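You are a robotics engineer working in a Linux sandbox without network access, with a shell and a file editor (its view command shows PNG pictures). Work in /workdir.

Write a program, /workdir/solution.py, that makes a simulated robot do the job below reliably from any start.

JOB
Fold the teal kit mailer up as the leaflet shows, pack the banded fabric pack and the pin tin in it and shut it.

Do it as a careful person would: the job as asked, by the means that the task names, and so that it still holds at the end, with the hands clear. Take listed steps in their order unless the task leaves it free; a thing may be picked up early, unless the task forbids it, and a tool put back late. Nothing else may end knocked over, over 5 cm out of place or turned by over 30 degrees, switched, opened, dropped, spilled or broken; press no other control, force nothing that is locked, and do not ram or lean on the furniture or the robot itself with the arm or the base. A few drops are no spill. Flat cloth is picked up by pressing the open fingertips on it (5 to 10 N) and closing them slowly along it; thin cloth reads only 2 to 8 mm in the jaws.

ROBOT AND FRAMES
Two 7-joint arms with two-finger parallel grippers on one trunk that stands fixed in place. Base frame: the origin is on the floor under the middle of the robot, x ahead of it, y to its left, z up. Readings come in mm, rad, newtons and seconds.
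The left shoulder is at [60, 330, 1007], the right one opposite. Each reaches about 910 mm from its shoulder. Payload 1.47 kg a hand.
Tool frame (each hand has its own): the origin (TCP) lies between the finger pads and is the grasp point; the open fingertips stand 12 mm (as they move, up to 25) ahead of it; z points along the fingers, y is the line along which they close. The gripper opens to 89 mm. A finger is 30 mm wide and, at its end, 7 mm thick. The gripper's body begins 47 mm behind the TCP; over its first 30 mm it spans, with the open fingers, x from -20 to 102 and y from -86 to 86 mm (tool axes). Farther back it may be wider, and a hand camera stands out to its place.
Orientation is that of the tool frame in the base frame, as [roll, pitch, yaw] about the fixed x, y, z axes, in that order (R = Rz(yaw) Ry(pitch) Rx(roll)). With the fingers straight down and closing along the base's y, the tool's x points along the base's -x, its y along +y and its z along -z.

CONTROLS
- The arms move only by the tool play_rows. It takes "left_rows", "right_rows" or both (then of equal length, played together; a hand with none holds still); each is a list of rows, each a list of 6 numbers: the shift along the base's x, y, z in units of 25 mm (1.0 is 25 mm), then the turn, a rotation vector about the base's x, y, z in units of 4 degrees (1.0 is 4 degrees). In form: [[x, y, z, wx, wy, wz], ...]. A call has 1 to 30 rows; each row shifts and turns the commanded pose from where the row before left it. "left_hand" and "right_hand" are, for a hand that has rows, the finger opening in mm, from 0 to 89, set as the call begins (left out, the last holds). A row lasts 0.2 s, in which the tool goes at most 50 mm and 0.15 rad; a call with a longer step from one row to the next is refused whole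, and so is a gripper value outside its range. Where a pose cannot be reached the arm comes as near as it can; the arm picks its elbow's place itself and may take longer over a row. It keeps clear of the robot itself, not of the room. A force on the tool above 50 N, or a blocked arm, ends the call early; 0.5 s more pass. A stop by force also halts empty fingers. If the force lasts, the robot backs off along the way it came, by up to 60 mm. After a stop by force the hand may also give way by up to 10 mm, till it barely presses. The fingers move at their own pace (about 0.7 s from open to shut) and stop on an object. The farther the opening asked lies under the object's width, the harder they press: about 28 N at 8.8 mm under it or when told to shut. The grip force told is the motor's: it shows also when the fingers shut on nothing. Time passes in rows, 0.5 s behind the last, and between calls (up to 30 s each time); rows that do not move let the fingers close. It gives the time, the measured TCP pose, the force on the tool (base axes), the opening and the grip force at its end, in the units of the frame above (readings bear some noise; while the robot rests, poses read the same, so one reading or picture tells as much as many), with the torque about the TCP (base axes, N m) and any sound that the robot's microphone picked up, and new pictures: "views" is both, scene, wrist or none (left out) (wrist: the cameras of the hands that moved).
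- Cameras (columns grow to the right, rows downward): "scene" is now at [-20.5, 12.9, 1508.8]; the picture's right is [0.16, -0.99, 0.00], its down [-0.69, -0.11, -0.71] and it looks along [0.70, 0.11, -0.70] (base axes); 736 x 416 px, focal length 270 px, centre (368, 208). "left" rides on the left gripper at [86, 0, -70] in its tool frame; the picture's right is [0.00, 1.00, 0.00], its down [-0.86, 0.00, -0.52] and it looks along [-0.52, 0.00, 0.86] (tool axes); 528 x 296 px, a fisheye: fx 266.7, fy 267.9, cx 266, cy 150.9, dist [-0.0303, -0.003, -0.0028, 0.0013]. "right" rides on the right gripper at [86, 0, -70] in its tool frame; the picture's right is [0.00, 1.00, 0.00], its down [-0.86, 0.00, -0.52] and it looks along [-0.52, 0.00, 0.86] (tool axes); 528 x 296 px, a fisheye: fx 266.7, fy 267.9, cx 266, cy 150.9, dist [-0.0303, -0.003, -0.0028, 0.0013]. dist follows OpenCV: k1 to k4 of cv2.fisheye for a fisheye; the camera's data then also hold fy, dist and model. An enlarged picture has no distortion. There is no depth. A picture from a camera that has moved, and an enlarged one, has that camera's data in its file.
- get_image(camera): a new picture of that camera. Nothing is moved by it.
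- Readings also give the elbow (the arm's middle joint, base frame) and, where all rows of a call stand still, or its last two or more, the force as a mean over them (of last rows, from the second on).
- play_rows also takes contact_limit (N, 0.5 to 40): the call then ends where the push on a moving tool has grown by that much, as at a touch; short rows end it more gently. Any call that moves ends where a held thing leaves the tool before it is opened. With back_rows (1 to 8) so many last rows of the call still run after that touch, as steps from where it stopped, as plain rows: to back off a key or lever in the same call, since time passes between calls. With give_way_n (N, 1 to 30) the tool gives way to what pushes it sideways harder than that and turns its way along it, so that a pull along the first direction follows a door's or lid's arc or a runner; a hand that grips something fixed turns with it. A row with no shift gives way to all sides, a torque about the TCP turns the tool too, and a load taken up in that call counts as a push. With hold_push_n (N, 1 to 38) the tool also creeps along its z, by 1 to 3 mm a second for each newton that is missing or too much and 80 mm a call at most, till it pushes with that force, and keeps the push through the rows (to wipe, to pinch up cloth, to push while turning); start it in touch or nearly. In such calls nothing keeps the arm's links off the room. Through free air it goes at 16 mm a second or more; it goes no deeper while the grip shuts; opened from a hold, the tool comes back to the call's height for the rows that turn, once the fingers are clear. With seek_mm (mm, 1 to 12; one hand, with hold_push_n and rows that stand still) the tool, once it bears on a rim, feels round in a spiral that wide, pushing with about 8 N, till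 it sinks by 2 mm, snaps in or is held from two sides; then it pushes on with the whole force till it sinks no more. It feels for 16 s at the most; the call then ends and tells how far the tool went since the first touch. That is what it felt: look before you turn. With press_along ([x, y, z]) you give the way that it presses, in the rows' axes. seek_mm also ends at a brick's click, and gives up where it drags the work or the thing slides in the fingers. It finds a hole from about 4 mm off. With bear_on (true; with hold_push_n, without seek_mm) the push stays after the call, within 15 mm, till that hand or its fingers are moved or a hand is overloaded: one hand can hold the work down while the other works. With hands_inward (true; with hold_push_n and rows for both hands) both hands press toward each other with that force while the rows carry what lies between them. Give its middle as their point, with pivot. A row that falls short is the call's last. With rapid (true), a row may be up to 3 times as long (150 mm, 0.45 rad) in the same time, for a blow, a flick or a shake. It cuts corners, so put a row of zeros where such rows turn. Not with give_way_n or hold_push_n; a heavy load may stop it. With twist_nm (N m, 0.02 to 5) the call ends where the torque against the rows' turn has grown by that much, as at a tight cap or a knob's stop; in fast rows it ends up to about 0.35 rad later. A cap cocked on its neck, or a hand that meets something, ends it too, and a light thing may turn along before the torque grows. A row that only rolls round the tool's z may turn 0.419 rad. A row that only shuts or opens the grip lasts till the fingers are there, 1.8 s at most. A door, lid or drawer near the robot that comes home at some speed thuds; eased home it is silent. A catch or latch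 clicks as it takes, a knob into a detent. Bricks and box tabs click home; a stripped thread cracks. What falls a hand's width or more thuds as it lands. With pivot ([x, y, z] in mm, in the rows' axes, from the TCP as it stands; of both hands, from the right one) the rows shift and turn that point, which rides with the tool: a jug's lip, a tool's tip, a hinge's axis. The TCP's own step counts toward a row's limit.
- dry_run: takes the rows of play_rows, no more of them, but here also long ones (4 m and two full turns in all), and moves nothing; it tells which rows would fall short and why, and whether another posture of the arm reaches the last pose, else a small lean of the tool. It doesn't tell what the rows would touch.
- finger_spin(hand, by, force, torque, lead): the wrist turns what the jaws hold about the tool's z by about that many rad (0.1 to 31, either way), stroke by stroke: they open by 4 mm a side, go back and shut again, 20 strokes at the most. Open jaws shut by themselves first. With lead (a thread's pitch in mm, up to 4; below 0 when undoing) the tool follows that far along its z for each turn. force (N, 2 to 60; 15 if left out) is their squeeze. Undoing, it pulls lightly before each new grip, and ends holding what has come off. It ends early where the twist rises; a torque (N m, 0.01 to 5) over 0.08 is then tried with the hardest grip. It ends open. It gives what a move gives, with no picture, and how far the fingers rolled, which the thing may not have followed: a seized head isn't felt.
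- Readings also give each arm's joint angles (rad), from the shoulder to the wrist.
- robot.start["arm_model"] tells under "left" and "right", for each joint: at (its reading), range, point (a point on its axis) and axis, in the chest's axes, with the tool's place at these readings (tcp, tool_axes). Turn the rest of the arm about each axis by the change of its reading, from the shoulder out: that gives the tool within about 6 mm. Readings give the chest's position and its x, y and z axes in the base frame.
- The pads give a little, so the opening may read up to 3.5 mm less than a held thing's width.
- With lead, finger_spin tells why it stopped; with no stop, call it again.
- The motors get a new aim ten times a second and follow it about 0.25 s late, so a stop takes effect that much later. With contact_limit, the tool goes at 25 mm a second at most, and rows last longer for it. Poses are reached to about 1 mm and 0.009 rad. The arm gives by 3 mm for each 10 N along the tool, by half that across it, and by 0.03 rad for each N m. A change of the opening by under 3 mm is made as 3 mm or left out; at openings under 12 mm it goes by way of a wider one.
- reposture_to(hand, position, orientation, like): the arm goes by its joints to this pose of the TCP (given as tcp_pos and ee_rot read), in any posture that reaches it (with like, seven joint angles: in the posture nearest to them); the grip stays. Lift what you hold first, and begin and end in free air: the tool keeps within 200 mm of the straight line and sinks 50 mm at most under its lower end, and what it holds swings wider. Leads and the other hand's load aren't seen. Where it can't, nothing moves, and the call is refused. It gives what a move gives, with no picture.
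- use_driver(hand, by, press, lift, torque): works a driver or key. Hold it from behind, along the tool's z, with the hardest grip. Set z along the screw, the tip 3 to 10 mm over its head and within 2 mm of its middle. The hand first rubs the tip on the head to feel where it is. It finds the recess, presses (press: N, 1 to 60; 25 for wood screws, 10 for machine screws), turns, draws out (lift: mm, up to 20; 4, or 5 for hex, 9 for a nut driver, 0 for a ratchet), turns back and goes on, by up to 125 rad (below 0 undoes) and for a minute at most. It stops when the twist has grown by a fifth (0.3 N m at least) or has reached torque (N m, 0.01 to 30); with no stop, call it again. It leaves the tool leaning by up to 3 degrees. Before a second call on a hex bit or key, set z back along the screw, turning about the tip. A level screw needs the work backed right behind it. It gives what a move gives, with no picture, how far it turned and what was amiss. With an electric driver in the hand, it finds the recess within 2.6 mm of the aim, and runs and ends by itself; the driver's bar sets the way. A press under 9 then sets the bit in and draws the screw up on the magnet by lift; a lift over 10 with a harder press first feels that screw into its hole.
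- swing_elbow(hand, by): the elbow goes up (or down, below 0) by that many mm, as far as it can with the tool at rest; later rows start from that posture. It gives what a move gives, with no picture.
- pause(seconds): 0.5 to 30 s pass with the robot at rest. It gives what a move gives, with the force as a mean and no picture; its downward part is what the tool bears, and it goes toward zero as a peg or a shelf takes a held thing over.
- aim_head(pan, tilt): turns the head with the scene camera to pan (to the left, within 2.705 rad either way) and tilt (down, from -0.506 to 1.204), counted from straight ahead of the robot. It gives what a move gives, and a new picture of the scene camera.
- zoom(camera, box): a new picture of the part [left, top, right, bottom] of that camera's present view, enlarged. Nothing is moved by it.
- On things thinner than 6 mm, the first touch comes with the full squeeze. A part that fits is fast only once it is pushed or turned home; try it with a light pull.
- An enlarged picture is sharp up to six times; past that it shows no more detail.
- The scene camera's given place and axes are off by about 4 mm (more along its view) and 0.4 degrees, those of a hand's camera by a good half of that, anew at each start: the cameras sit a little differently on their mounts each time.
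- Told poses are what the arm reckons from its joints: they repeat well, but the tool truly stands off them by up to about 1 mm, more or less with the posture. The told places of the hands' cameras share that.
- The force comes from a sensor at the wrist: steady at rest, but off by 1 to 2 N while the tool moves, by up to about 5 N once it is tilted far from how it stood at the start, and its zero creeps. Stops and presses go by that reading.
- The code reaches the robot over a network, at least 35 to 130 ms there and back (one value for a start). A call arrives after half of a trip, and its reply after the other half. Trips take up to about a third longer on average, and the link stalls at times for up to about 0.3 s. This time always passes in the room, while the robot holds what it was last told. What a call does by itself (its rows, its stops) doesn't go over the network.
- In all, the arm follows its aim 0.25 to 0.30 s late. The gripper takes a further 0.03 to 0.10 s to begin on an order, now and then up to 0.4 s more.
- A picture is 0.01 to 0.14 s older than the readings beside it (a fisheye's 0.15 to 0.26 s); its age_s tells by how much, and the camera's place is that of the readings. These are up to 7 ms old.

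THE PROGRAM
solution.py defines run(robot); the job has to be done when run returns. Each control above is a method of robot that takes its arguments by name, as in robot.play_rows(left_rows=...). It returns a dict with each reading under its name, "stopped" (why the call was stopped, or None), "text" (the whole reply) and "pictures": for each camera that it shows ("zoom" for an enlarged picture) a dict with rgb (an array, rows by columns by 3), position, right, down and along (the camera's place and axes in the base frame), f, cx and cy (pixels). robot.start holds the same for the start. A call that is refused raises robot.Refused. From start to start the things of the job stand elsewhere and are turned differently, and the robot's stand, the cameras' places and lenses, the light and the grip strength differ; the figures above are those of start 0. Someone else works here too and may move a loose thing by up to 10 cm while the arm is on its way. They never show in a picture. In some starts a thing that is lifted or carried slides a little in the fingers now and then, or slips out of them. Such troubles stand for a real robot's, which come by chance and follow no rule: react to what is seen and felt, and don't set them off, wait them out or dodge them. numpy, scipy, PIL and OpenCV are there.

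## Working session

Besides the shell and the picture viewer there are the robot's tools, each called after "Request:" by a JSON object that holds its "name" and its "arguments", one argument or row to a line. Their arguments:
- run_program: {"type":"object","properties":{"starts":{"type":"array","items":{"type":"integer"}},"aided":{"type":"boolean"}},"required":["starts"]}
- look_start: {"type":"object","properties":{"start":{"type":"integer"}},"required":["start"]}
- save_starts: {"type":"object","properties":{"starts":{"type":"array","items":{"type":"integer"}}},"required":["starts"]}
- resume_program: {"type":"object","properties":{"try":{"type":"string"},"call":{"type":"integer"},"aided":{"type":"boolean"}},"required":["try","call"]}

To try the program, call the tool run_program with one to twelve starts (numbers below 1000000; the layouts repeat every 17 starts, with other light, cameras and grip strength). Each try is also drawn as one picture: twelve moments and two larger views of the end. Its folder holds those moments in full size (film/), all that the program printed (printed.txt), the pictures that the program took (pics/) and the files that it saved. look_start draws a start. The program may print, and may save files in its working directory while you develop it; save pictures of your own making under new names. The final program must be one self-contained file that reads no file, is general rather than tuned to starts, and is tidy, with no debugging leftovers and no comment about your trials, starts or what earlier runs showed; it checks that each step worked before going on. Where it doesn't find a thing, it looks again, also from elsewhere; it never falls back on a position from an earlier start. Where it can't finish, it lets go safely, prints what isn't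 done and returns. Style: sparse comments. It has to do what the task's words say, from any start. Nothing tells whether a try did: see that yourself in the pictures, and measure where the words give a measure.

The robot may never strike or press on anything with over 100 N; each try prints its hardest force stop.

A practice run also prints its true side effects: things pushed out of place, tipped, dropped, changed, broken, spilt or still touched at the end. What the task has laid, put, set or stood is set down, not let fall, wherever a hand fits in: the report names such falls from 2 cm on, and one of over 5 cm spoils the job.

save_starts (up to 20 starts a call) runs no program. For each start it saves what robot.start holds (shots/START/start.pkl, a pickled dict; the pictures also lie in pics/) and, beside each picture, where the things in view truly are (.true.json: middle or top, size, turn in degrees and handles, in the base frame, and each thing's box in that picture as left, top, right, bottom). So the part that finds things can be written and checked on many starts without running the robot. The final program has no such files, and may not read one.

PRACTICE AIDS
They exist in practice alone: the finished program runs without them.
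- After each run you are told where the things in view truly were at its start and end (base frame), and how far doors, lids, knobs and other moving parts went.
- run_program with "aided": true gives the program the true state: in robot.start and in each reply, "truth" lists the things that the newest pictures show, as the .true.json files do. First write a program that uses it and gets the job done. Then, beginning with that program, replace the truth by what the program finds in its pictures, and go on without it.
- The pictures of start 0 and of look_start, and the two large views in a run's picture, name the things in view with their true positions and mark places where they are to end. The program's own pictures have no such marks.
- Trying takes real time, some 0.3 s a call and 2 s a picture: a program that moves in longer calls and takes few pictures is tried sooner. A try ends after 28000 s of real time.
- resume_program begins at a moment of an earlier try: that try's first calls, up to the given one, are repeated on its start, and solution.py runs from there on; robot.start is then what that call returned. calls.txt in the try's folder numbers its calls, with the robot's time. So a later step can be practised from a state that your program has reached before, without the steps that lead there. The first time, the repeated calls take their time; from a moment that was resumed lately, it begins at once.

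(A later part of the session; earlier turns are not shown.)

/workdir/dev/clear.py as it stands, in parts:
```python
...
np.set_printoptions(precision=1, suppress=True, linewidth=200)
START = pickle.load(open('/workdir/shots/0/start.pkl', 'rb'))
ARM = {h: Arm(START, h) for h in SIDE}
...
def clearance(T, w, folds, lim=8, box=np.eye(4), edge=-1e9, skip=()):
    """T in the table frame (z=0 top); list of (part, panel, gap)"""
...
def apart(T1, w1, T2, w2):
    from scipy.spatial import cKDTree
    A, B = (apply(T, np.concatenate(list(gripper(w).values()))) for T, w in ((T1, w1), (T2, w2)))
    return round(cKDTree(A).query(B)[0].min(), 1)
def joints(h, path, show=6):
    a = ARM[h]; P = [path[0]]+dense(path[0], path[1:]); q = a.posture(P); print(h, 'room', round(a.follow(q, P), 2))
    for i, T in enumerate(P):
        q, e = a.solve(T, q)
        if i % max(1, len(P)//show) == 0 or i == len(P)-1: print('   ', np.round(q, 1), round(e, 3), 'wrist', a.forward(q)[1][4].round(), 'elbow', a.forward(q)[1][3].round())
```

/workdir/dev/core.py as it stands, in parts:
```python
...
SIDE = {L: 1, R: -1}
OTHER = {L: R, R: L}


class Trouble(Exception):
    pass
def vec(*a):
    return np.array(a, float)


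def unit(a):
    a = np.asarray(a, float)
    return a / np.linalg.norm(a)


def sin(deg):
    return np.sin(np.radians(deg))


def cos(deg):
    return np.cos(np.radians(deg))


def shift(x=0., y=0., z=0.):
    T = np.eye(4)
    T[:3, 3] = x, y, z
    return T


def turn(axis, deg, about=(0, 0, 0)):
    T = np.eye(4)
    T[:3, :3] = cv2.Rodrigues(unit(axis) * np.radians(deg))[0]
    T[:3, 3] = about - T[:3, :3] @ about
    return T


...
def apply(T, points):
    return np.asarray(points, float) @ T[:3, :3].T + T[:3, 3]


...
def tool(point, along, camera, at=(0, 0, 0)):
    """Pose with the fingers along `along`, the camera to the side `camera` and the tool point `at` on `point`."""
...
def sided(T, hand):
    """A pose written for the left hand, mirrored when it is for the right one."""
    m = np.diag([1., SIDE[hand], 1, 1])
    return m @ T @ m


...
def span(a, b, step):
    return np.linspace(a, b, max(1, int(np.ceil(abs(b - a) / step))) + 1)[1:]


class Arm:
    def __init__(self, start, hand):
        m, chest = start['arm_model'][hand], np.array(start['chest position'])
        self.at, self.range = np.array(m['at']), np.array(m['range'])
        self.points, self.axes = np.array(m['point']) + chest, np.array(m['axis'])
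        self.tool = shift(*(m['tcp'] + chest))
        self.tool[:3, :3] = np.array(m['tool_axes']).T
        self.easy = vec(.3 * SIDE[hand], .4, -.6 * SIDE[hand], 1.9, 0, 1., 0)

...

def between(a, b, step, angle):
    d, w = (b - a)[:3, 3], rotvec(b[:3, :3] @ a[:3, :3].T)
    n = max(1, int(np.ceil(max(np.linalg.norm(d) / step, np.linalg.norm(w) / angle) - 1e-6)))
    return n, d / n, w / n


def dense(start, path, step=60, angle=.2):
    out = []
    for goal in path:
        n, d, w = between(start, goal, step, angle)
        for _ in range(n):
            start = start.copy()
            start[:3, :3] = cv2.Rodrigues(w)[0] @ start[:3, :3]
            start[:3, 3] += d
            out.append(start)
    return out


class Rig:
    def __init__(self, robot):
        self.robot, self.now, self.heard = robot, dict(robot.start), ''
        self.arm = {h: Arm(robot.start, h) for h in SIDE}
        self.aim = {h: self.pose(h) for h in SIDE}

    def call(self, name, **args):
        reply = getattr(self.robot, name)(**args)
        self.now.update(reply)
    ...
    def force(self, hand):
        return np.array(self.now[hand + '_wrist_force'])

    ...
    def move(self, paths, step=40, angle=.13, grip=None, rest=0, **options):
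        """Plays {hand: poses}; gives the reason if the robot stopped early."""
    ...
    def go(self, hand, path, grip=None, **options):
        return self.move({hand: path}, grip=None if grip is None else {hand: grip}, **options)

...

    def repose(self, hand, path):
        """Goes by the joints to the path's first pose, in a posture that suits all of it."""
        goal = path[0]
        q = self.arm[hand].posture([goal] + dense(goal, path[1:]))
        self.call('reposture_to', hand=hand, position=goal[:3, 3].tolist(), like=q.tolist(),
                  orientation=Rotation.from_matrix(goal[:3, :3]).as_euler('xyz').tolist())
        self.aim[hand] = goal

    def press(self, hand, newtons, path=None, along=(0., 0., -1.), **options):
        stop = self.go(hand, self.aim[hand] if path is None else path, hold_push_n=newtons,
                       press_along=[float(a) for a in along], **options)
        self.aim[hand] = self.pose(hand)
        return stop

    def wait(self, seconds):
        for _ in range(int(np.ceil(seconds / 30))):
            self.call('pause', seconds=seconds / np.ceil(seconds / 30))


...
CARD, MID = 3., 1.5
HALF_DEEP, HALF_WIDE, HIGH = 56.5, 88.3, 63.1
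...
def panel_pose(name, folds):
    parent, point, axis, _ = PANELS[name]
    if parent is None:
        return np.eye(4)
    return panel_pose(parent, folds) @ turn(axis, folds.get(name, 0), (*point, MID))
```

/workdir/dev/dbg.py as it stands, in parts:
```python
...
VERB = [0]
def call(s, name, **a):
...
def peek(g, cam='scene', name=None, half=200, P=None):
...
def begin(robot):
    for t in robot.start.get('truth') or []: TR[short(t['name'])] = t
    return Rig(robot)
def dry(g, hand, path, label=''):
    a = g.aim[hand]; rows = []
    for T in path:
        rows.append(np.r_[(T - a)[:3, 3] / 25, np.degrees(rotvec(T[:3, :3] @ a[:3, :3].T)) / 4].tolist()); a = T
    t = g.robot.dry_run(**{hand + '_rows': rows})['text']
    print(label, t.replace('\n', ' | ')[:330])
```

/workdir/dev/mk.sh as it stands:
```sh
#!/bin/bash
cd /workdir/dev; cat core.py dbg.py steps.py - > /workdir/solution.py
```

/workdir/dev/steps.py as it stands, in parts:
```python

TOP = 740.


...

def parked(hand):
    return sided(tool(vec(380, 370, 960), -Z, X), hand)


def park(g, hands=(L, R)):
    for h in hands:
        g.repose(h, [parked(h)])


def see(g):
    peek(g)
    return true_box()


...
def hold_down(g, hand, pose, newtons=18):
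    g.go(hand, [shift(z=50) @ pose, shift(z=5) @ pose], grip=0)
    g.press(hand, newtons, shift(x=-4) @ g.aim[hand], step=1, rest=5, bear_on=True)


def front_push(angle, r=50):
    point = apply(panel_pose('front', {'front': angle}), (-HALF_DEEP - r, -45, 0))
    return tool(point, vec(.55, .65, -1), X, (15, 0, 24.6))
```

```bash
cd /workdir
python3 - <<'EOF'
import re
s=open('/workdir/dev/core.py').read()
i=s.index('class Arm:'); j=s.index('def between(')
arm=s[i:j]; s=s[:i]+s[j:]
i=s.index('def dense('); j=s.index('class Rig:')
arm+=s[i:j]; s=s[:i]+s[j:]
s=s.replace("        self.arm = {h: Arm(robot.start, h) for h in SIDE}\n","")
i=s.index('    def repose('); j=s.index('    def press(')
s=s[:i]+'''    def park(self, hand, before=None):
        """Goes by the joints to the hand's own side, with the wrist rolled to suit the pose `before`."""
        s, roll = SIDE[hand], 0.
        if before is not None:
            M = sided(before, hand)
            roll = np.degrees(np.arctan2(M[1, 0] + M[0, 1], M[0, 0] - M[1, 1]))
            roll = np.clip((roll + 220) % 360 - 220, -140, 140)
        goal = sided(tool(PARK, -Z, vec(cos(roll), sin(roll), 0)), hand)
        self.call('reposture_to', hand=hand, position=goal[:3, 3].tolist(),
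                  orientation=Rotation.from_matrix(goal[:3, :3]).as_euler('xyz').tolist(),
                  like=[.3 * s, -.4, -.4 * s, 2.4, -.2 * s, 1.1, float(s * np.radians(roll))])
        self.aim[hand] = goal

'''+s[j:]
s=s.replace("OTHER = {L: R, R: L}\n","OTHER = {L: R, R: L}\nTOP = 740.\nPARK = np.array([400., 360, 980])\n")
open('/workdir/dev/core.py','w').write(s)
c=open('/workdir/dev/clear.py').read()
c=c.replace("START = pickle",arm+"START = pickle",1)
open('/workdir/dev/clear.py','w').write(c)
t=open('/workdir/dev/steps.py').read()
t=t.replace("TOP = 740.\n","")
i=t.index('def parked('); j=t.index('def see(')
t=t[:i]+t[j:]
open('/workdir/dev/steps.py','w').write(t)
EOF
dev/mk.sh <<'EOF'
def run(robot):
    g=begin(robot); VERB[0]=2
    box=see(g)
    path=[box@shift(z=150)@front_push(-30,85),box@front_push(-30,85)]+[box@front_push(a) for a in range(-30,126,5)]
    g.go(R,path[:2],grip=0); g.go(R,path[2:],step=10); peek(g,name='a')
    n=box[:3,:3]@vec(1,0,-1)
    for f,hold in ((6,0),(6,30),(6,60),(6,120),(12,0)):
        g.press(R,f,along=unit(n),rest=12,bear_on=True); peek(g,name='b')
        if hold: g.wait(hold); peek(g)
        VERB[0]=0
        g.go(R,[box@front_push(a) for a in range(125,49,-15)],rest=3); print('rest after',f,hold); peek(g,name='c')
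        g.go(R,[box@front_push(a) for a in range(65,126,15)]); VERB[0]=1
    g.go(R,[box@front_push(a) for a in range(125,49,-15)])
EOF
```

```text
(no output)
```

Request:
{"name": "resume_program", "arguments": {
  "try": "runs/020_start4",
  "call": 43,
  "aided": true
}}

```text
start 4: the program ran to its end; ended at 345 s after 41 calls; force stops 0; side effects: kit box is still touched; picture: runs/022_start4/film.png
truly, at the start (base frame, mm): teal kit mailer middle [630.0, -135.0, 741.0], turned 17.0 degrees; banded fabric pack middle [552.0, 222.0, 749.0], turned -69.0 degrees; teal kit mailer inside top [628.0, -132.0, 743.0], turned 17.0 degrees; pin tin middle [632.0, -372.0, 749.0], turned -121.0 degrees; teal kit mailer left lid wing middle [483.0, 3.0, 741.0], turned to 0.0 degrees (shut 90.0, open 0.0); teal kit mailer tuck flap middle [555.0, 111.0, 741.0], turned to -0.0 degrees (shut 90.0, open 0.0); teal kit mailer lid middle [579.0, 32.0, 741.0], turned to -0.0 degrees (shut 90.0, open 0.0); teal kit mailer left inner wall middle [448.0, -190.0, 741.0], turned to 0.0 degrees (shut 90.0, open 0.0); teal kit mailer left wall top middle [481.0, -180.0, 741.0], turned to 0.0 degrees (shut 90.0, open 0.0); teal kit mailer left outer wall middle [515.0, -170.0, 741.0], turned to -0.0 degrees (shut 90.0, open 0.0); teal kit mailer left back ear middle [499.0, -84.0, 741.0], turned to 0.0 degrees (shut 90.0, open 0.0); teal kit mailer left front ear middle [549.0, -250.0, 741.0], turned to -0.0 degrees (shut 90.0, open 0.0); teal kit mailer back wall middle [604.0, -51.0, 741.0], turned to -0.0 degrees (shut 90.0, open 0.0); teal kit mailer right lid wing middle [675.0, 61.0, 741.0], turned to 0.0 degrees (shut 90.0, open 0.0); teal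 kit mailer right back ear middle [710.0, -21.0, 741.0], turned to 0.0 degrees (shut 90.0, open 0.0); teal kit mailer front wall middle [655.0, -219.0, 741.0], turned to 0.0 degrees (shut 90.0, open 0.0)
truly, at the end (base frame, mm): teal kit mailer middle [447.0, 1.0, 741.0], turned -88.0 degrees; teal kit mailer inside top [451.0, 1.0, 743.0], turned -88.0 degrees; pin tin middle [632.0, -372.0, 749.0], turned -121.0 degrees; teal kit mailer left outer wall middle [443.0, 120.0, 741.0], turned to 0.0 degrees (shut 90.0, open 0.0); teal kit mailer front wall middle [386.0, -1.0, 772.0], turned to 82.5 degrees (shut 90.0, open 0.0); teal kit mailer right front ear middle [390.0, -111.0, 771.0], turned to -0.6 degrees (shut 90.0, open 0.0); teal kit mailer back wall middle [535.0, 3.0, 741.0], turned to 0.0 degrees (shut 90.0, open 0.0); teal kit mailer left back ear middle [530.0, 113.0, 742.0], turned to 0.2 degrees (shut 90.0, open 0.0); teal kit mailer left front ear middle [382.0, 108.0, 771.0], turned to -0.6 degrees (shut 90.0, open 0.0); teal kit mailer left wall top middle [442.0, 155.0, 742.0], turned to -0.0 degrees (shut 90.0, open 0.0); teal kit mailer left inner wall middle [441.0, 190.0, 742.0], turned to -0.0 degrees (shut 90.0, open 0.0); teal kit mailer right outer wall middle [451.0, -119.0, 741.0], turned to 0.0 degrees (shut 90.0, open 0.0); teal kit mailer left lid wing middle [618.0, 106.0, 742.0], turned to 0.5 degrees (shut 90.0, open 0.0); teal kit mailer lid middle [621.0, 6.0, 742.0], turned to -0.0 degrees (shut 90.0, open 0.0); teal kit mailer right wall top middle [452.0, -154.0, 742.0], turned to 0.0 degrees (shut 90.0, open 0.0); teal kit mailer right back ear middle [537.0, -107.0, 742.0], turned to 0.5 degrees (shut 90.0, open 0.0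)
truly, parts that move: teal kit mailer left lid wing turns from 90 (shut) to 0 (open) degrees: 0 at the start, 0 to 0.6 on the way, 0.5 at the end; teal kit mailer tuck flap turns from 90 (shut) to 0 (open) degrees: -0 at the start, -0 to -0 on the way, -0 at the end; teal kit mailer lid turns from 90 (shut) to 0 (open) degrees: -0 at the start, -0 to -0 on the way, -0 at the end; teal kit mailer left inner wall turns from 90 (shut) to 0 (open) degrees: 0 at the start, 0 to 0 on the way, -0 at the end; teal kit mailer left wall top turns from 90 (shut) to 0 (open) degrees: 0 at the start, 0 to 0 on the way, -0 at the end; teal kit mailer left outer wall turns from 90 (shut) to 0 (open) degrees: -0 at the start, -0 to -0 on the way, 0 at the end; teal kit mailer left back ear turns from 90 (shut) to 0 (open) degrees: 0 at the start, 0 to 0.3 on the way, 0.2 at the end; teal kit mailer left front ear turns from 90 (shut) to 0 (open) degrees: -0 at the start, -11.3 to 0.2 on the way, -0.6 at the end
     box [442.0, 2.0, 741.0] -91.0 tilt 0 
#2 t82 r p[288.7 -49.6 710.4] F[ 0.2 -0.3  0.2] w0.0 [-0.8 -0.8  2.1  2.7  2.9  0.7 -1.1]
#3 t88 r p[368.2 -50.  805.1] F[-3.2  1.   1. ] w0.0 [-0.8 -0.5  1.7  2.7  2.3  0.5 -1. ]
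#4 t90 r p[388.9 -50.3 798. ] F[-1.8  1.4  2.9] w0.0 [-0.9 -0.5  1.8  2.6  2.3  0.5 -1. ]
    a box [445.0, 1.0, 741.0] -89.0 tilt 0 fro=120
#6 t94 r p[393.1 -51.5 793.9] F[-1.3  1.8  2.9] w0.0 [-1.  -0.6  1.8  2.6  2.3  0.6 -1. ]
    b box [445.0, 1.0, 741.0] -89.0 tilt 0 fro=128
rest after 6 0
    c box [446.0, 1.0, 741.0] -89.0 tilt 0 fro=70
#11 t101 r p[392.3 -50.7 791.8] F[-1.6  0.5  2.9] w0.0 
    b box [446.0, 1.0, 741.0] -89.0 tilt 0 fro=128
     box [446.0, 1.0, 741.0] -89.0 tilt 0 fro=137 lfear=-4 rfear=-4
rest after 6 30
    c box [446.0, 1.0, 741.0] -89.0 tilt 0 fro=81
#18 t140 r p[396.  -51.3 787.7] F[-3.   0.3  3.6] w0.0 
    b box [446.0, 1.0, 741.0] -89.0 tilt 0 fro=135
     box [446.0, 1.0, 741.0] -89.0 tilt 0 fro=136 lfear=-4 rfear=-4
rest after 6 60
    c box [446.0, 1.0, 741.0] -89.0 tilt 0 fro=81
#26 t208 r p[394.6 -51.4 790.6] F[-1.5  0.5  2.9] w0.0 
    b box [446.0, 1.0, 741.0] -89.0 tilt 0 fro=131
     box [447.0, 1.0, 741.0] -88.0 tilt 0 fro=137 lfear=-5 rfear=-5
rest after 6 120
    c box [447.0, 1.0, 741.0] -88.0 tilt 0 fro=82
#36 t338 r p[400.  -50.8 784.1] F[-5.8  0.1  6.8] w0.0 
    b box [447.0, 1.0, 741.0] -88.0 tilt 0 fro=140 lfear=-11 rfear=-11
rest after 12 0
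    c box [447.0, 1.0, 741.0] -88.0 tilt 0 fro=82
#41 t345 r p[329.9 -50.7 789.6] F[ 0.3 -0.2  0.5] w0.0
```

```bash
cd /workdir
tail -2 runs/022_start4/calls.txt; cd dev; cat > /tmp/t.py <<'EOF'
from clear import *
def ear_push(end,a,wall,along,rho=42,h=22):
    # end=-1 front, +1 back
    n='front' if end<0 else 'back'
    E=panel_pose(f'left {n} ear',{n:wall,f'left {n} ear':a})
    p=apply(E,(end*(HALF_DEEP+h),85+rho,0)); nrm=-E[:3,2]
    T=tool(p,along,Z if False else vec(0,-1,1))
    t=T[:3,:3].T@nrm
    pts=np.array([(x,y,24.6) for x in (-15,15) for y in (-4.5,4.5)]+[(x,y,17) for x in (-11,11) for y in (-13,13)])
    k=np.argmin(pts@t)
    return T@shift(*-pts[k]),{n:wall,f'left {n} ear':a}
def grip_front(hand,v=25,wall=85,lean=20):
    return sided(panel_pose('front',{'front':wall})@tool(vec(-HALF_DEEP-45,v,MID),vec(cos(lean),-sin(lean),0),Y),hand)
H=grip_front(R)
print(clearance(H,3,{'front':85,'back':82},skip=['front']))
for a in (-15,0,30,60,90,120,140,155):
    T,f=ear_push(-1,a,85,vec(0,-.6,-1)); f={**f,'back':82}; f['left front ear']=max(a,0)
    print('F',a,apart(T,0,H,3),clearance(T,0,f,lim=6))
for a in (-15,0,30,60,90,120,140,155):
    w=np.interp(a,[-15,0,60,90,155],[82,90,88,82,70])
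    T,f=ear_push(1,a,w,vec(np.interp(a,[0,60,155],[0,0.1,.35]),-1,-1)); f={**f,'front':85,'left front ear':85}; f['left back ear']=max(a,0)
    print('B',a,apart(T,0,H,3),clearance(T,0,f,lim=8))
print('wing')
def wing_hold(back,slant=0):
    return panel_pose('lid',{'back':back})@tool(vec(185,112,MID),vec(-sin(slant),-cos(slant),0),X)
HR=sided(tool(vec(0,175,CARD),vec(0,-.6,-1),X,(0,0,27)),R)
HB=sided(tool(vec(10,20,CARD),vec(.1,-.5,-1),X,(0,0,27)),R)
for a in (35,60,80,100,120,135,145):
    T=wing_hold(a,np.interp(a,[35,100],[0,20])); f={'front':82,'back':a}
    print(a,clearance(T,12,f,lim=12,skip=['left wing']),'|',clearance(HR,0,f,lim=12,skip=['right inner','right top']),'|',clearance(HB,0,f,lim=12,skip=['base']) if a<110 else '')
B=shift(470,0,740)
joints(L,[B@wing_hold(a,np.interp(a,[35,100],[0,20])) for a in range(35,146,10)],4)
EOF
PYTHONPATH=$PYTHONPATH:. python3 /tmp/t.py
```

```text
83 342.9 s play_rows
84 344.7 s play_rows

F -15 64.1 
F 0 83.2 pad/table:3.4 pad/left front ear:4.5 finger/left front ear:-1.3
F 30 78.3 pad/table:5.2 pad/left front ear:3.0 pad/left outer:2.2 finger/left front ear:0.5
F 60 71.4 pad/left front ear:-0.0 finger/left front ear:3.0
F 90 51.8 pad/left front ear:0.0
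F 120 33.3 pad/left front ear:0.0 finger/left front ear:3.0
F 140 17.2 pad/table:6.0 pad/base:3.0 pad/left front ear:1.5 finger/left front ear:0.5 link/front:0.8 link/left front ear:2.5
F 155 6.7 pad/table:5.2 pad/base:2.2 pad/left front ear:3.6 finger/left front ear:0.3 link/front:-0.4 link/left front ear:-1.1
B -15 147.4 finger/left back ear:6.7 camera/left wing:-1.5
B 0 141.5 pad/left back ear:6.5 finger/left back ear:0.0 camera/left wing:-0.0
B 30 134.3 pad/table:0.3 pad/left back ear:3.1 pad/left outer:-0.9 finger/left back ear:0.4 finger/left outer:6.0 camera/left wing:-0.7
B 60 114.2 pad/table:3.5 pad/left back ear:0.0 pad/left outer:0.5 finger/left back ear:3.3
B 90 91.9 pad/table:7.9 pad/left back ear:0.0 pad/left outer:4.9
B 120 69.3 pad/base:6.2 pad/left back ear:0.0 pad/left outer:6.8 finger/left back ear:5.5 link/left front ear:8.0
B 140 64.0 pad/base:5.3 pad/left back ear:-0.0 finger/left back ear:2.3 link/left front ear:1.1
B 155 51.6 pad/table:2.1 pad/base:-0.9 pad/left back ear:0.4 finger/base:6.4 finger/left back ear:0.1 link/left front ear:-1.4 body/left front ear:-0.8
wing
35 pad/lid:10.0 body/table:11.4 | pad/table:2.7 finger/table:4.9 | pad/table:1.9 finger/table:5.3
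60 pad/lid:8.6 | pad/table:2.7 finger/table:4.9 | pad/table:1.9 finger/table:5.3 camera/lid:-1.3 camera/right wing:-1.0
80 pad/lid:7.7 | pad/table:2.7 finger/table:4.9 | pad/table:1.9 finger/table:5.3 camera/lid:-1.4 camera/right wing:-1.4
100 pad/lid:7.1 | pad/table:2.7 finger/table:4.9 | pad/table:1.9 finger/table:5.3 body/lid:-1.5 body/tuck:-1.5 body/right wing:-1.5 camera/lid:-1.5 camera/right wing:-1.4 wrist/tuck:-0.9 wrist/right wing:10.2
120 pad/lid:7.1 | pad/table:2.7 finger/table:4.9 | 
135 pad/lid:7.1 | pad/table:2.7 finger/table:4.9 | 
145 pad/front:5.1 pad/lid:7.1 pad/left front ear:6.7 finger/front:6.3 finger/left front ear:0.4 link/left front ear:1.1 | pad/table:2.7 finger/table:4.9 | 
left room -179.79
    [-0.1  1.   0.1  1.5  1.5  1.5 -1.6] 0.0 wrist [589. 359. 878.] elbow [ 334.  359. 1119.]
    [-0.1  0.7  0.1  1.8  1.4  1.5 -2.1] 0.0 wrist [553. 350. 955.] elbow [ 293.  348. 1191.]
    [-0.   0.4  0.1  2.2  1.4  1.3 -2.6] 0.0 wrist [ 467.  325. 1007.] elbow [ 221.  334. 1258.]
    [ 0.   0.3 -0.   2.5  1.7  1.2 -3. ] 0.381 wrist [381. 319. 984.] elbow [ 187.  326. 1276.]
    [ 0.5  0.4 -0.5  2.6  1.9  1.5 -3. ] 0.904 wrist [342. 326. 937.] elbow [ 210.  276. 1258.]
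```

```bash
cd /workdir; cat >> dev/steps.py <<'EOF'


FINGERTIP = np.array([(x, y, 24.6) for x in (-15, 15) for y in (-4.5, 4.5)]
                     + [(x, y, 17) for x in (-11, 11) for y in (-13, 13)])


def against(point, normal, along, camera):
    """Pose of the shut fingers with their foremost corner on a face whose outward normal is given."""
    T = tool(point, along, camera)
    return T @ shift(*-FINGERTIP[np.argmin(FINGERTIP @ T[:3, :3].T @ normal)])


def front_grip(hand, wall=85, v=45, lean=22):
    grip = tool(vec(-HALF_DEEP - 45, v, MID), vec(cos(lean), -sin(lean), 0), Y)
    return sided(panel_pose('front', {'front': wall}) @ grip, hand)


def wing_hold(back):
    return panel_pose('lid', {'back': back}) @ tool(vec(192, 112, MID), vec(-sin(20), -cos(20), 0), -X)


def ear_push(hand, end, angle):
    back = end == 'back'
    wall = np.interp(angle, [-15, 0, 60, 90, 155], [82, 88, 88, 82, 70]) if back else 85
    ear = panel_pose(f'left {end} ear', {end: wall, f'left {end} ear': angle})
    point = apply(ear, ((HALF_DEEP + 24) * (1 if back else -1), 85 + 41, 0))
    along = vec(np.interp(angle, [0, 60, 155], [0, .1, .3]), -.8, -1) if back else vec(0, -.6, -1)
    return sided(against(point, -ear[:3, 2], along, -X), hand)
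EOF
cd dev; cat > /tmp/t.py <<'EOF'
from clear import *
exec(open('steps.py').read())
H=front_grip(R)
print(clearance(H,3,{'front':85,'back':82,'right front ear':85,'right back ear':85},skip=['front']))
for a in (-15,0,30,60,90,120,140,155):
    T=ear_push(L,'front',a); f={'front':85,'back':82,'left front ear':max(a,0)}
    print('F',a,apart(T,0,H,3),clearance(T,0,f,lim=8))
for a in (-15,0,30,60,90,120,140,155):
    w=np.interp(a,[-15,0,60,90,155],[82,88,88,82,70])
    T=ear_push(L,'back',a); f={'back':w,'front':85,'left front ear':85,'left back ear':max(a,0)}
    print('B',a,apart(T,0,H,3),clearance(T,0,f,lim=8))
HR=sided(tool(vec(0,175,CARD),vec(0,-.5,-1),Y,(0,0,29)),R)
HB=sided(tool(vec(10,20,CARD),vec(.1,-.3,-1),Y,(0,0,28)),R)
for a in (35,60,80,100,120,135,145):
    T=wing_hold(a); f={'front':82,'back':a}
    print(a,clearance(T,12,f,lim=12,skip=['left wing','lid']),'|',clearance(HR,0,f,lim=12,skip=['right inner','right top']),'|',clearance(HB,0,f,lim=12,skip=['base']) if a<90 else '')
B=shift(470,0,740)
joints(L,[B@wing_hold(a) for a in range(35,146,10)],3)
joints(L,[B@ear_push(L,'back',a) for a in range(-15,156,10)],2)
joints(L,[B@ear_push(L,'front',a) for a in range(-15,156,10)],2)
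joints(R,[B@H],1)
EOF
PYTHONPATH=$PYTHONPATH:. python3 /tmp/t.py
```

```text
F -15 134.0 
F 0 144.2 pad/left front ear:-1.5 finger/left front ear:2.9
F 30 139.6 pad/left front ear:-0.2 finger/left front ear:1.8
F 60 128.9 pad/left front ear:1.4 finger/left front ear:0.5
F 90 109.3 pad/left front ear:3.4 finger/left front ear:0.0
F 120 93.1 pad/left front ear:0.5 finger/left front ear:0.5
F 140 78.3 pad/left front ear:0.0 finger/left front ear:2.4
F 155 69.8 pad/left front ear:0.0 finger/left front ear:3.9
B -15 182.5 pad/left back ear:7.0 link/left wing:-1.5 body/left wing:0.3
B 0 184.8 pad/left back ear:-0.6 finger/left back ear:4.2 link/left wing:3.3 body/left wing:4.3
B 30 169.7 pad/left back ear:0.0 finger/left back ear:2.8 link/left wing:-0.8 body/left wing:-0.1
B 60 149.2 pad/left back ear:0.0 finger/left back ear:0.6 body/left wing:4.8
B 90 130.3 pad/left back ear:1.6 finger/left back ear:0.1
B 120 98.2 pad/left front ear:-1.3 pad/left back ear:0.0 finger/left front ear:3.9 finger/left back ear:2.1
B 140 90.3 pad/left back ear:0.0 finger/left front ear:6.3 finger/left back ear:5.4 link/left front ear:6.5
B 155 89.0 pad/left back ear:-0.0 finger/left back ear:7.6
35  | pad/table:0.2 finger/table:9.3 | pad/table:1.5 finger/table:9.3
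60  | pad/table:0.2 finger/table:9.3 | pad/table:1.5 finger/table:9.3
80  | pad/table:0.2 finger/table:9.3 | pad/table:1.5 finger/table:9.3 link/back:10.5 link/lid:10.5
100  | pad/table:0.2 finger/table:9.3 | 
120  | pad/table:0.2 finger/table:9.3 | 
135  | pad/table:0.2 finger/table:9.3 | 
145 pad/front:6.2 pad/left front ear:6.7 finger/front:6.7 finger/left front ear:0.4 link/left front ear:4.4 | pad/table:0.2 finger/table:9.3 | 
left room 0.52
    [-0.1  1.1  0.1  1.2  1.1  1.6  1.8] 0.0 wrist [651. 350. 920.] elbow [ 345.  348. 1091.]
    [-0.1  0.6  0.1  1.9  1.3  1.3  1. ] 0.0 wrist [ 533.  329. 1009.] elbow [ 259.  341. 1228.]
    [-0.1  0.2  0.2  2.4  1.6  1.2  0. ] 0.0 wrist [ 402.  318. 1005.] elbow [ 182.  336. 1278.]
    [-0.1  0.3  0.1  2.6  1.8  1.3 -0.8] 0.0 wrist [339. 327. 941.] elbow [ 206.  343. 1266.]
left room 0.6
    [ 0.3  0.5 -0.2  2.   1.1  0.9  2.5] 0.0 wrist [ 498.  253. 1009.] elbow [ 237.  279. 1241.]
    [ 0.4  0.4 -0.1  2.3  1.4  0.7  2.3] 0.0 wrist [426. 223. 999.] elbow [ 201.  279. 1264.]
    [ 0.5  0.3 -0.   2.3  1.7  0.5  2.1] 0.0 wrist [ 401.  159. 1004.] elbow [ 191.  263. 1266.]
left room 0.46
    [ 0.6  0.  -0.2  2.6  1.2  0.6  2.5] 0.0 wrist [ 325.  220. 1024.] elbow [ 120.  301. 1297.]
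    [ 0.6  0.2 -0.2  2.4  1.2  0.6  2.5] 0.0 wrist [ 380.  204. 1013.] elbow [ 163.  273. 1280.]
    [ 0.7  0.3 -0.2  2.4  1.2  0.6  2.6] 0.0 wrist [ 380.  158. 1018.] elbow [ 165.  258. 1276.]
right room 0.6
    [-0.3  0.3  0.9  2.6  0.3  0.1  1.9] 0.0 wrist [ 318. -157. 1000.] elbow [ 186. -329. 1277.]
```

```bash
cd /workdir; python3 - <<'EOF'
t=open('/workdir/dev/steps.py').read()
t=t.replace("85 + 41, 0))","85 + np.interp(angle, [0, 85, 95, 120, 155], [41, 44, 24, 28, 38]), 0))")
t=t.replace("vec(np.interp(angle, [0, 60, 155], [0, .1, .3]), -.8, -1) if back","vec(np.interp(angle, [0, 60, 155], [.1, .15, .3]), np.interp(angle, [60, 120], [-1.3, -.8]), -1) if back")
t+='''

def backed(pose, mm):
    return pose @ shift(z=-mm)


def leave(g, hand, opening=None, back=60, before=None):
    if opening:
        g.grip(hand, opening)
    away = backed(g.aim[hand], back)
    g.go(hand, [away, shift(0, SIDE[hand] * 60, max(0, TOP + 170 - away[2, 3])) @ away])
    g.park(hand, before)


def take_front(g, hand, box, wall=83):
    pose = box @ front_grip(hand, wall)
    g.park(hand, pose)
    g.go(hand, [backed(pose, 130), backed(pose, 55)], grip=40)
    g.go(hand, pose, step=15)
    g.grip(hand, 0)


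def fold_back(g, box, home):
    g.park(L, home @ wing_hold(20))
    take_front(g, R, box)
    hold = front_grip(R, 83)
    g.go(R, home @ hold, step=12)
    peek(g)
    hinge = (-HALF_DEEP, 0, MID)
    rolled = lambda k: home @ turn(X, 20 * k, (0, -220, 0))
    wing = lambda k: rolled(k) @ turn(Y, 26 * k - 20, hinge) @ wing_hold(0)
    g.go(R, [rolled(k) @ hold for k in span(0, 1, .1)], step=10)
    peek(g, name='rolled')
    g.go(L, [shift(z=60) @ backed(wing(1), 110), backed(wing(1), 70)], grip=55)
    g.go(L, wing(1), step=15)
    peek(g, 'left', name='wingL')
    print('wing', g.grip(L, 0), g.force(L))
    g.grip(L, 14)
    ks = span(1, 0, .07)
    g.move({R: [rolled(k) @ hold for k in ks], L: [wing(k) for k in ks]}, step=20)
    peek(g, name='lowered')
    g.grip(R, 40)
    base = home @ sided(tool(vec(10, 20, CARD), vec(.1, -.3, -1), Y, (0, 0, 28)), R)
    g.go(R, [backed(g.aim[R], 70), shift(z=75) @ base])
    g.go(R, shift(z=35) @ base, grip=0)
    g.move({R: shift(z=5) @ base, L: home @ wing_hold(38)}, step=4)
    g.press(R, 15, shift(x=-4) @ g.aim[R], step=1, rest=5, bear_on=True)
    peek(g, name='pressed')
    g.go(L, [home @ wing_hold(a) for a in [*span(38, 78, 5), *span(78, 45, 5)]], step=15)
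    side = home @ sided(tool(vec(0, 175, CARD), vec(0, -.5, -1), Y, (0, 0, 29)), R)
    g.go(R, [shift(z=90) @ base, shift(z=90) @ side])
    hold_down(g, R, side)
    peek(g)
    g.go(L, [home @ wing_hold(a) for a in span(45, 145, 5)], step=15, rest=3)
    peek(g, name='over'); print(g.force(L))
    g.wait(30)
    peek(g)
    g.go(L, [home @ wing_hold(a) for a in span(145, 82, 5)], step=20)
    leave(g, L, 40, 80)
    leave(g, R, back=40)
    peek(g, name='backdone')
'''
open('/workdir/dev/steps.py','w').write(t)
EOF
dev/mk.sh <<'EOF'
def run(robot):
    g=begin(robot)
    g.move({h:shift(z=100)@g.aim[h] for h in SIDE})
    box=see(g)
    fold_back(g,box,shift(396+76,0,TOP))
EOF
```

```text
(no output)
```

Request:
{"name": "resume_program", "arguments": {
  "try": "runs/022_start4",
  "call": 84,
  "aided": true
}}

```text
start 4: the program crashed; ended at 366 s after 12 calls; force stops 0; side effects: kit box front is still touched; picture: runs/023_start4/film.png
truly, at the start (base frame, mm): teal kit mailer middle [630.0, -135.0, 741.0], turned 17.0 degrees; banded fabric pack middle [552.0, 222.0, 749.0], turned -69.0 degrees; teal kit mailer inside top [628.0, -132.0, 743.0], turned 17.0 degrees; pin tin middle [632.0, -372.0, 749.0], turned -121.0 degrees; teal kit mailer left lid wing middle [483.0, 3.0, 741.0], turned to 0.0 degrees (shut 90.0, open 0.0); teal kit mailer tuck flap middle [555.0, 111.0, 741.0], turned to -0.0 degrees (shut 90.0, open 0.0); teal kit mailer lid middle [579.0, 32.0, 741.0], turned to -0.0 degrees (shut 90.0, open 0.0); teal kit mailer left inner wall middle [448.0, -190.0, 741.0], turned to 0.0 degrees (shut 90.0, open 0.0); teal kit mailer left wall top middle [481.0, -180.0, 741.0], turned to 0.0 degrees (shut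 90.0, open 0.0); teal kit mailer left outer wall middle [515.0, -170.0, 741.0], turned to -0.0 degrees (shut 90.0, open 0.0); teal kit mailer left back ear middle [499.0, -84.0, 741.0], turned to 0.0 degrees (shut 90.0, open 0.0); teal kit mailer left front ear middle [549.0, -250.0, 741.0], turned to -0.0 degrees (shut 90.0, open 0.0); teal kit mailer back wall middle [604.0, -51.0, 741.0], turned to -0.0 degrees (shut 90.0, open 0.0); teal kit mailer right lid wing middle [675.0, 61.0, 741.0], turned to 0.0 degrees (shut 90.0, open 0.0); teal kit mailer right back ear middle [710.0, -21.0, 741.0], turned to 0.0 degrees (shut 90.0, open 0.0); teal kit mailer front wall middle [655.0, -219.0, 741.0], turned to 0.0 degrees (shut 90.0, open 0.0)
truly, at the end (base frame, mm): teal kit mailer middle [471.0, -11.0, 810.0], turned -90.0 degrees; banded fabric pack middle [566.0, 283.0, 749.0], turned -45.0 degrees; teal kit mailer inside top [475.0, -11.0, 811.0], turned -90.0 degrees; pin tin middle [632.0, -372.0, 749.0], turned -121.0 degrees; teal kit mailer front wall middle [411.0, -24.0, 846.0], turned to 75.4 degrees (shut 90.0, open 0.0); teal kit mailer right front ear middle [412.0, -127.0, 808.0], turned to -0.3 degrees (shut 90.0, open 0.0); teal kit mailer right outer wall middle [472.0, -124.0, 770.0], turned to 2.3 degrees (shut 90.0, open 0.0); teal kit mailer right wall top middle [472.0, -157.0, 760.0], turned to 3.6 degrees (shut 90.0, open 0.0); teal kit mailer left front ear middle [411.0, 80.0, 882.0], turned to -0.6 degrees (shut 90.0, open 0.0); teal kit mailer left lid wing middle [644.0, 92.0, 823.0], turned to 0.4 degrees (shut 90.0, open 0.0); teal kit mailer right inner wall middle [473.0, -191.0, 753.0], turned to 3.1 degrees (shut 90.0, open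 0.0); teal kit mailer back wall middle [559.0, -7.0, 799.0], turned to -0.1 degrees (shut 90.0, open 0.0); teal kit mailer right back ear middle [557.0, -110.0, 762.0], turned to 0.5 degrees (shut 90.0, open 0.0); teal kit mailer left outer wall middle [471.0, 102.0, 851.0], turned to 0.0 degrees (shut 90.0, open 0.0); teal kit mailer left back ear middle [557.0, 97.0, 837.0], turned to 0.2 degrees (shut 90.0, open 0.0); teal kit mailer left wall top middle [471.0, 135.0, 863.0], turned to -0.0 degrees (shut 90.0, open 0.0)
truly, parts that move: teal kit mailer left lid wing turns from 90 (shut) to 0 (open) degrees: 0 at the start, 0 to 0.6 on the way, 0.4 at the end; teal kit mailer tuck flap turns from 90 (shut) to 0 (open) degrees: -0 at the start, -0 to -0 on the way, -0 at the end; teal kit mailer lid turns from 90 (shut) to 0 (open) degrees: -0 at the start, -0 to -0 on the way, -0 at the end; teal kit mailer left inner wall turns from 90 (shut) to 0 (open) degrees: 0 at the start, 0 to 0 on the way, -0 at the end; teal kit mailer left wall top turns from 90 (shut) to 0 (open) degrees: 0 at the start, 0 to 0 on the way, -0 at the end; teal kit mailer left outer wall turns from 90 (shut) to 0 (open) degrees: -0 at the start, -0 to -0 on the way, 0 at the end; teal kit mailer left back ear turns from 90 (shut) to 0 (open) degrees: 0 at the start, 0 to 0.3 on the way, 0.2 at the end; teal kit mailer left front ear turns from 90 (shut) to 0 (open) degrees: -0 at the start, -11.3 to 0.2 on the way, -0.6 at the end
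     box [445.0, 1.0, 742.0] -88.0 tilt 0 fro=82
     box [472.0, 0.0, 742.0] -90.0 tilt 0 fro=83
    rolled box [471.0, -11.0, 810.0] -90.0 tilt 21 fro=76 rinn=3 rout=2 rtop=4
#12 t366 l p[689.9 203.2 923.9] F[-0.3 -0.2  0.3] w55.2 
     left hand out of reach, approached as far as the arm can: row 12 (row 12: the arm is stretched; short by 11.0 mm and 0.035 rad)
Traceback (most recent call last):
  File "solution.py", line 403, in run
    fold_back(g,box,shift(396+76,0,TOP))
    ~~~~~~~~~^^^^^^^^^^^^^^^^^^^^^^^^^^^
  File "solution.py", line 371, in fold_back
    g.go(L, [shift(z=60) @ backed(wing(1), 110), backed(wing(1), 70)], grip=55)
    ~~~~^^^^^^^^^^^^^^^^^^^^^^^^^^^^^^^^^^^^^^^^^^^^^^^^^^^^^^^^^^^^^^^^^^^^^^^
  File "solution.py", line 131, in go
    return self.move({hand: path}, grip=None if grip is None else {hand: grip}, **options)
           ~~~~~~~~~^^^^^^^^^^^^^^^^^^^^^^^^^^^^^^^^^^^^^^^^^^^^^^^^^^^^^^^^^^^^^^^^^^^^^^
  File "solution.py", line 127, in move
    raise Trouble('a pose is out of reach')
<run_path>.Trouble: a pose is out of reach
```

```bash
cd /workdir; python3 - <<'EOF'
t=open('/workdir/dev/steps.py').read()
t=t.replace("    return panel_pose('lid', {'back': back}) @ tool(vec(192, 112, MID), vec(-sin(20), -cos(20), 0), -X)","    slant = np.interp(back, [0, 38, 70], [-10, 12, 20])\n    return panel_pose('lid', {'back': back}) @ tool(vec(190, 112, MID), vec(-sin(slant), -cos(slant), 0), -X)")
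t=t.replace("g.go(L, [shift(z=60) @ backed(wing(1), 110), backed(wing(1), 70)], grip=55)","g.go(L, [shift(-40, 0, 50) @ backed(wing(1), 110), backed(wing(1), 60)], grip=55)")
open('/workdir/dev/steps.py','w').write(t)
EOF
dev/mk.sh <<'EOF'
def run(robot):
    g=begin(robot)
    g.move({h:shift(z=100)@g.aim[h] for h in SIDE})
    box=see(g)
    fold_back(g,box,shift(396+76,0,TOP))
EOF
```

```text
(no output)
```

Request:
{"name": "resume_program", "arguments": {
  "try": "runs/022_start4",
  "call": 84,
  "aided": true
}}

```text
start 4: the program crashed; ended at 372 s after 17 calls; force stops 0; side effects: kit box front is still touched; kit box left dust is still touched; picture: runs/024_start4/film.png
truly, at the start (base frame, mm): teal kit mailer middle [630.0, -135.0, 741.0], turned 17.0 degrees; banded fabric pack middle [552.0, 222.0, 749.0], turned -69.0 degrees; teal kit mailer inside top [628.0, -132.0, 743.0], turned 17.0 degrees; pin tin middle [632.0, -372.0, 749.0], turned -121.0 degrees; teal kit mailer left lid wing middle [483.0, 3.0, 741.0], turned to 0.0 degrees (shut 90.0, open 0.0); teal kit mailer tuck flap middle [555.0, 111.0, 741.0], turned to -0.0 degrees (shut 90.0, open 0.0); teal kit mailer lid middle [579.0, 32.0, 741.0], turned to -0.0 degrees (shut 90.0, open 0.0); teal kit mailer left inner wall middle [448.0, -190.0, 741.0], turned to 0.0 degrees (shut 90.0, open 0.0); teal kit mailer left wall top middle [481.0, -180.0, 741.0], turned to 0.0 degrees (shut 90.0, open 0.0); teal kit mailer left outer wall middle [515.0, -170.0, 741.0], turned to -0.0 degrees (shut 90.0, open 0.0); teal kit mailer left back ear middle [499.0, -84.0, 741.0], turned to 0.0 degrees (shut 90.0, open 0.0); teal kit mailer left front ear middle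 [549.0, -250.0, 741.0], turned to -0.0 degrees (shut 90.0, open 0.0); teal kit mailer back wall middle [604.0, -51.0, 741.0], turned to -0.0 degrees (shut 90.0, open 0.0); teal kit mailer right lid wing middle [675.0, 61.0, 741.0], turned to 0.0 degrees (shut 90.0, open 0.0); teal kit mailer right back ear middle [710.0, -21.0, 741.0], turned to 0.0 degrees (shut 90.0, open 0.0); teal kit mailer front wall middle [655.0, -219.0, 741.0], turned to 0.0 degrees (shut 90.0, open 0.0)
truly, at the end (base frame, mm): teal kit mailer middle [471.0, -2.0, 781.0], turned -90.0 degrees; banded fabric pack middle [566.0, 283.0, 749.0], turned -45.0 degrees; teal kit mailer inside top [475.0, -3.0, 783.0], turned -90.0 degrees; pin tin middle [632.0, -372.0, 749.0], turned -121.0 degrees; teal kit mailer left lid wing middle [644.0, 93.0, 821.0], turned to 1.6 degrees (shut 90.0, open 0.0); teal kit mailer front wall middle [411.0, -6.0, 804.0], turned to 90.5 degrees (shut 90.0, open 0.0); teal kit mailer right front ear middle [411.0, -114.0, 787.0], turned to -0.3 degrees (shut 90.0, open 0.0); teal kit mailer right outer wall middle [471.0, -121.0, 764.0], turned to 0.8 degrees (shut 90.0, open 0.0); teal kit mailer left back ear middle [557.0, 105.0, 808.0], turned to 0.2 degrees (shut 90.0, open 0.0); teal kit mailer lid middle [644.0, -6.0, 806.0], turned to 0.4 degrees (shut 90.0, open 0.0); teal kit mailer tuck flap middle [725.0, -8.0, 819.0], turned to 0.2 degrees (shut 90.0, open 0.0); teal kit mailer right wall top middle [471.0, -156.0, 759.0], turned to 1.3 degrees (shut 90.0, open 0.0); teal kit mailer back wall middle [558.0, -4.0, 793.0], turned to 1.0 degrees (shut 90.0, open 0.0); teal kit mailer left front ear middle [411.0, 103.0, 818.0], turned to -0.6 degrees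 (shut 90.0, open 0.0); teal kit mailer right inner wall middle [470.0, -190.0, 756.0], turned to 1.3 degrees (shut 90.0, open 0.0); teal kit mailer right back ear middle [557.0, -113.0, 777.0], turned to 0.5 degrees (shut 90.0, open 0.0)
truly, parts that move: teal kit mailer left lid wing turns from 90 (shut) to 0 (open) degrees: 0 at the start, 0 to 1.6 on the way, 1.6 at the end; teal kit mailer tuck flap turns from 90 (shut) to 0 (open) degrees: -0 at the start, -0 to 0.2 on the way, 0.2 at the end; teal kit mailer lid turns from 90 (shut) to 0 (open) degrees: -0 at the start, -0 to 0.4 on the way, 0.4 at the end; teal kit mailer left inner wall turns from 90 (shut) to 0 (open) degrees: 0 at the start, 0 to 0 on the way, -0 at the end; teal kit mailer left wall top turns from 90 (shut) to 0 (open) degrees: 0 at the start, 0 to 0 on the way, -0 at the end; teal kit mailer left outer wall turns from 90 (shut) to 0 (open) degrees: -0 at the start, -0 to -0 on the way, 0 at the end; teal kit mailer left back ear turns from 90 (shut) to 0 (open) degrees: 0 at the start, 0 to 0.2 on the way, 0.2 at the end; teal kit mailer left front ear turns from 90 (shut) to 0 (open) degrees: -0 at the start, -0.6 to -0 on the way, -0.6 at the end
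     box [445.0, 1.0, 742.0] -88.0 tilt 0 fro=82
     box [472.0, 0.0, 742.0] -90.0 tilt 0 fro=83
    rolled box [471.0, -11.0, 810.0] -90.0 tilt 21 fro=76 rinn=3 rout=2 rtop=4
    wingL box [471.0, -10.0, 810.0] -90.0 tilt 21 fro=75 rinn=3 rout=2 rtop=4
wing 2.8 [0.  0.1 0.6]
#17 t372 l p[659.8 101.1 830.9] F[0.2 0.4 0.2] w14.0 
#17 t372 r p[409.3 -52.3 810.4] F[-0.2 -0.3  0. ] w2.8 
     left hand out of reach, approached as far as the arm can: row 9 (row 9: joint 2, 7 at its end (1 is at the shoulder); short by 3.0 mm and 0.052 rad)
Traceback (most recent call last):
  File "solution.py", line 404, in run
    fold_back(g,box,shift(396+76,0,TOP))
    ~~~~~~~~~^^^^^^^^^^^^^^^^^^^^^^^^^^^
  File "solution.py", line 378, in fold_back
    g.move({R: [rolled(k) @ hold for k in ks], L: [wing(k) for k in ks]}, step=20)
    ~~~~~~^^^^^^^^^^^^^^^^^^^^^^^^^^^^^^^^^^^^^^^^^^^^^^^^^^^^^^^^^^^^^^^^^^^^^^^^
  File "solution.py", line 127, in move
    raise Trouble('a pose is out of reach')
<run_path>.Trouble: a pose is out of reach
```

```bash
cd /workdir
python3 - <<'EOF'
s=open('/workdir/dev/core.py').read()
i=s.index('    def park('); j=s.index('        goal = sided(tool(PARK')
s=s[:i]+'''    def park(self, hand, roll=0):
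        """Goes by the joints to the hand's own side, with the camera turned outward by `roll` degrees."""
        s = SIDE[hand]
'''+s[j:]
open('/workdir/dev/core.py','w').write(s)
t=open('/workdir/dev/steps.py').read()
t=t.replace("back=60, before=None","back=60, roll=0").replace("g.park(hand, before)","g.park(hand, roll)").replace("g.park(hand, pose)","g.park(hand, 90)").replace("g.park(L, home @ wing_hold(20))","g.park(L, 140)")
t+='''

def fold_ears(g, hand, box):
    g.park(hand, 140)
    for end in ('back', 'front'):
        start = box @ ear_push(hand, end, -18)
        g.go(hand, [backed(start, 130), backed(start, 50)], grip=0)
        g.go(hand, start, step=20)
        g.go(hand, [box @ ear_push(hand, end, a) for a in span(-18, 155, 9)], step=12, rest=3)
        peek(g, name=hand + end); print(g.force(hand))
        g.go(hand, [box @ ear_push(hand, end, a) for a in span(155, 110, 15)], step=12)
        g.go(hand, shift(0, SIDE[hand] * 30, 90) @ g.aim[hand], step=20)
        peek(g)
'''
open('/workdir/dev/steps.py','w').write(t)
EOF
dev/mk.sh <<'EOF'
def run(robot):
    g=begin(robot)
    g.move({h:shift(z=100)@g.aim[h] for h in SIDE})
    box=see(g); home=shift(396+76,0,TOP)
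    fold_back(g,box,home)
    print('CALL',g.n)
    for h in (L,R):
        box=see(g)
        take_front(g,OTHER[h],box); g.go(OTHER[h],home@front_grip(OTHER[h]),step=10)
        fold_ears(g,h,home)
        leave(g,h); leave(g,OTHER[h],40)
        print('CALL',g.n)
    peek(g,name='ears')
EOF
```

```text
(no output)
```

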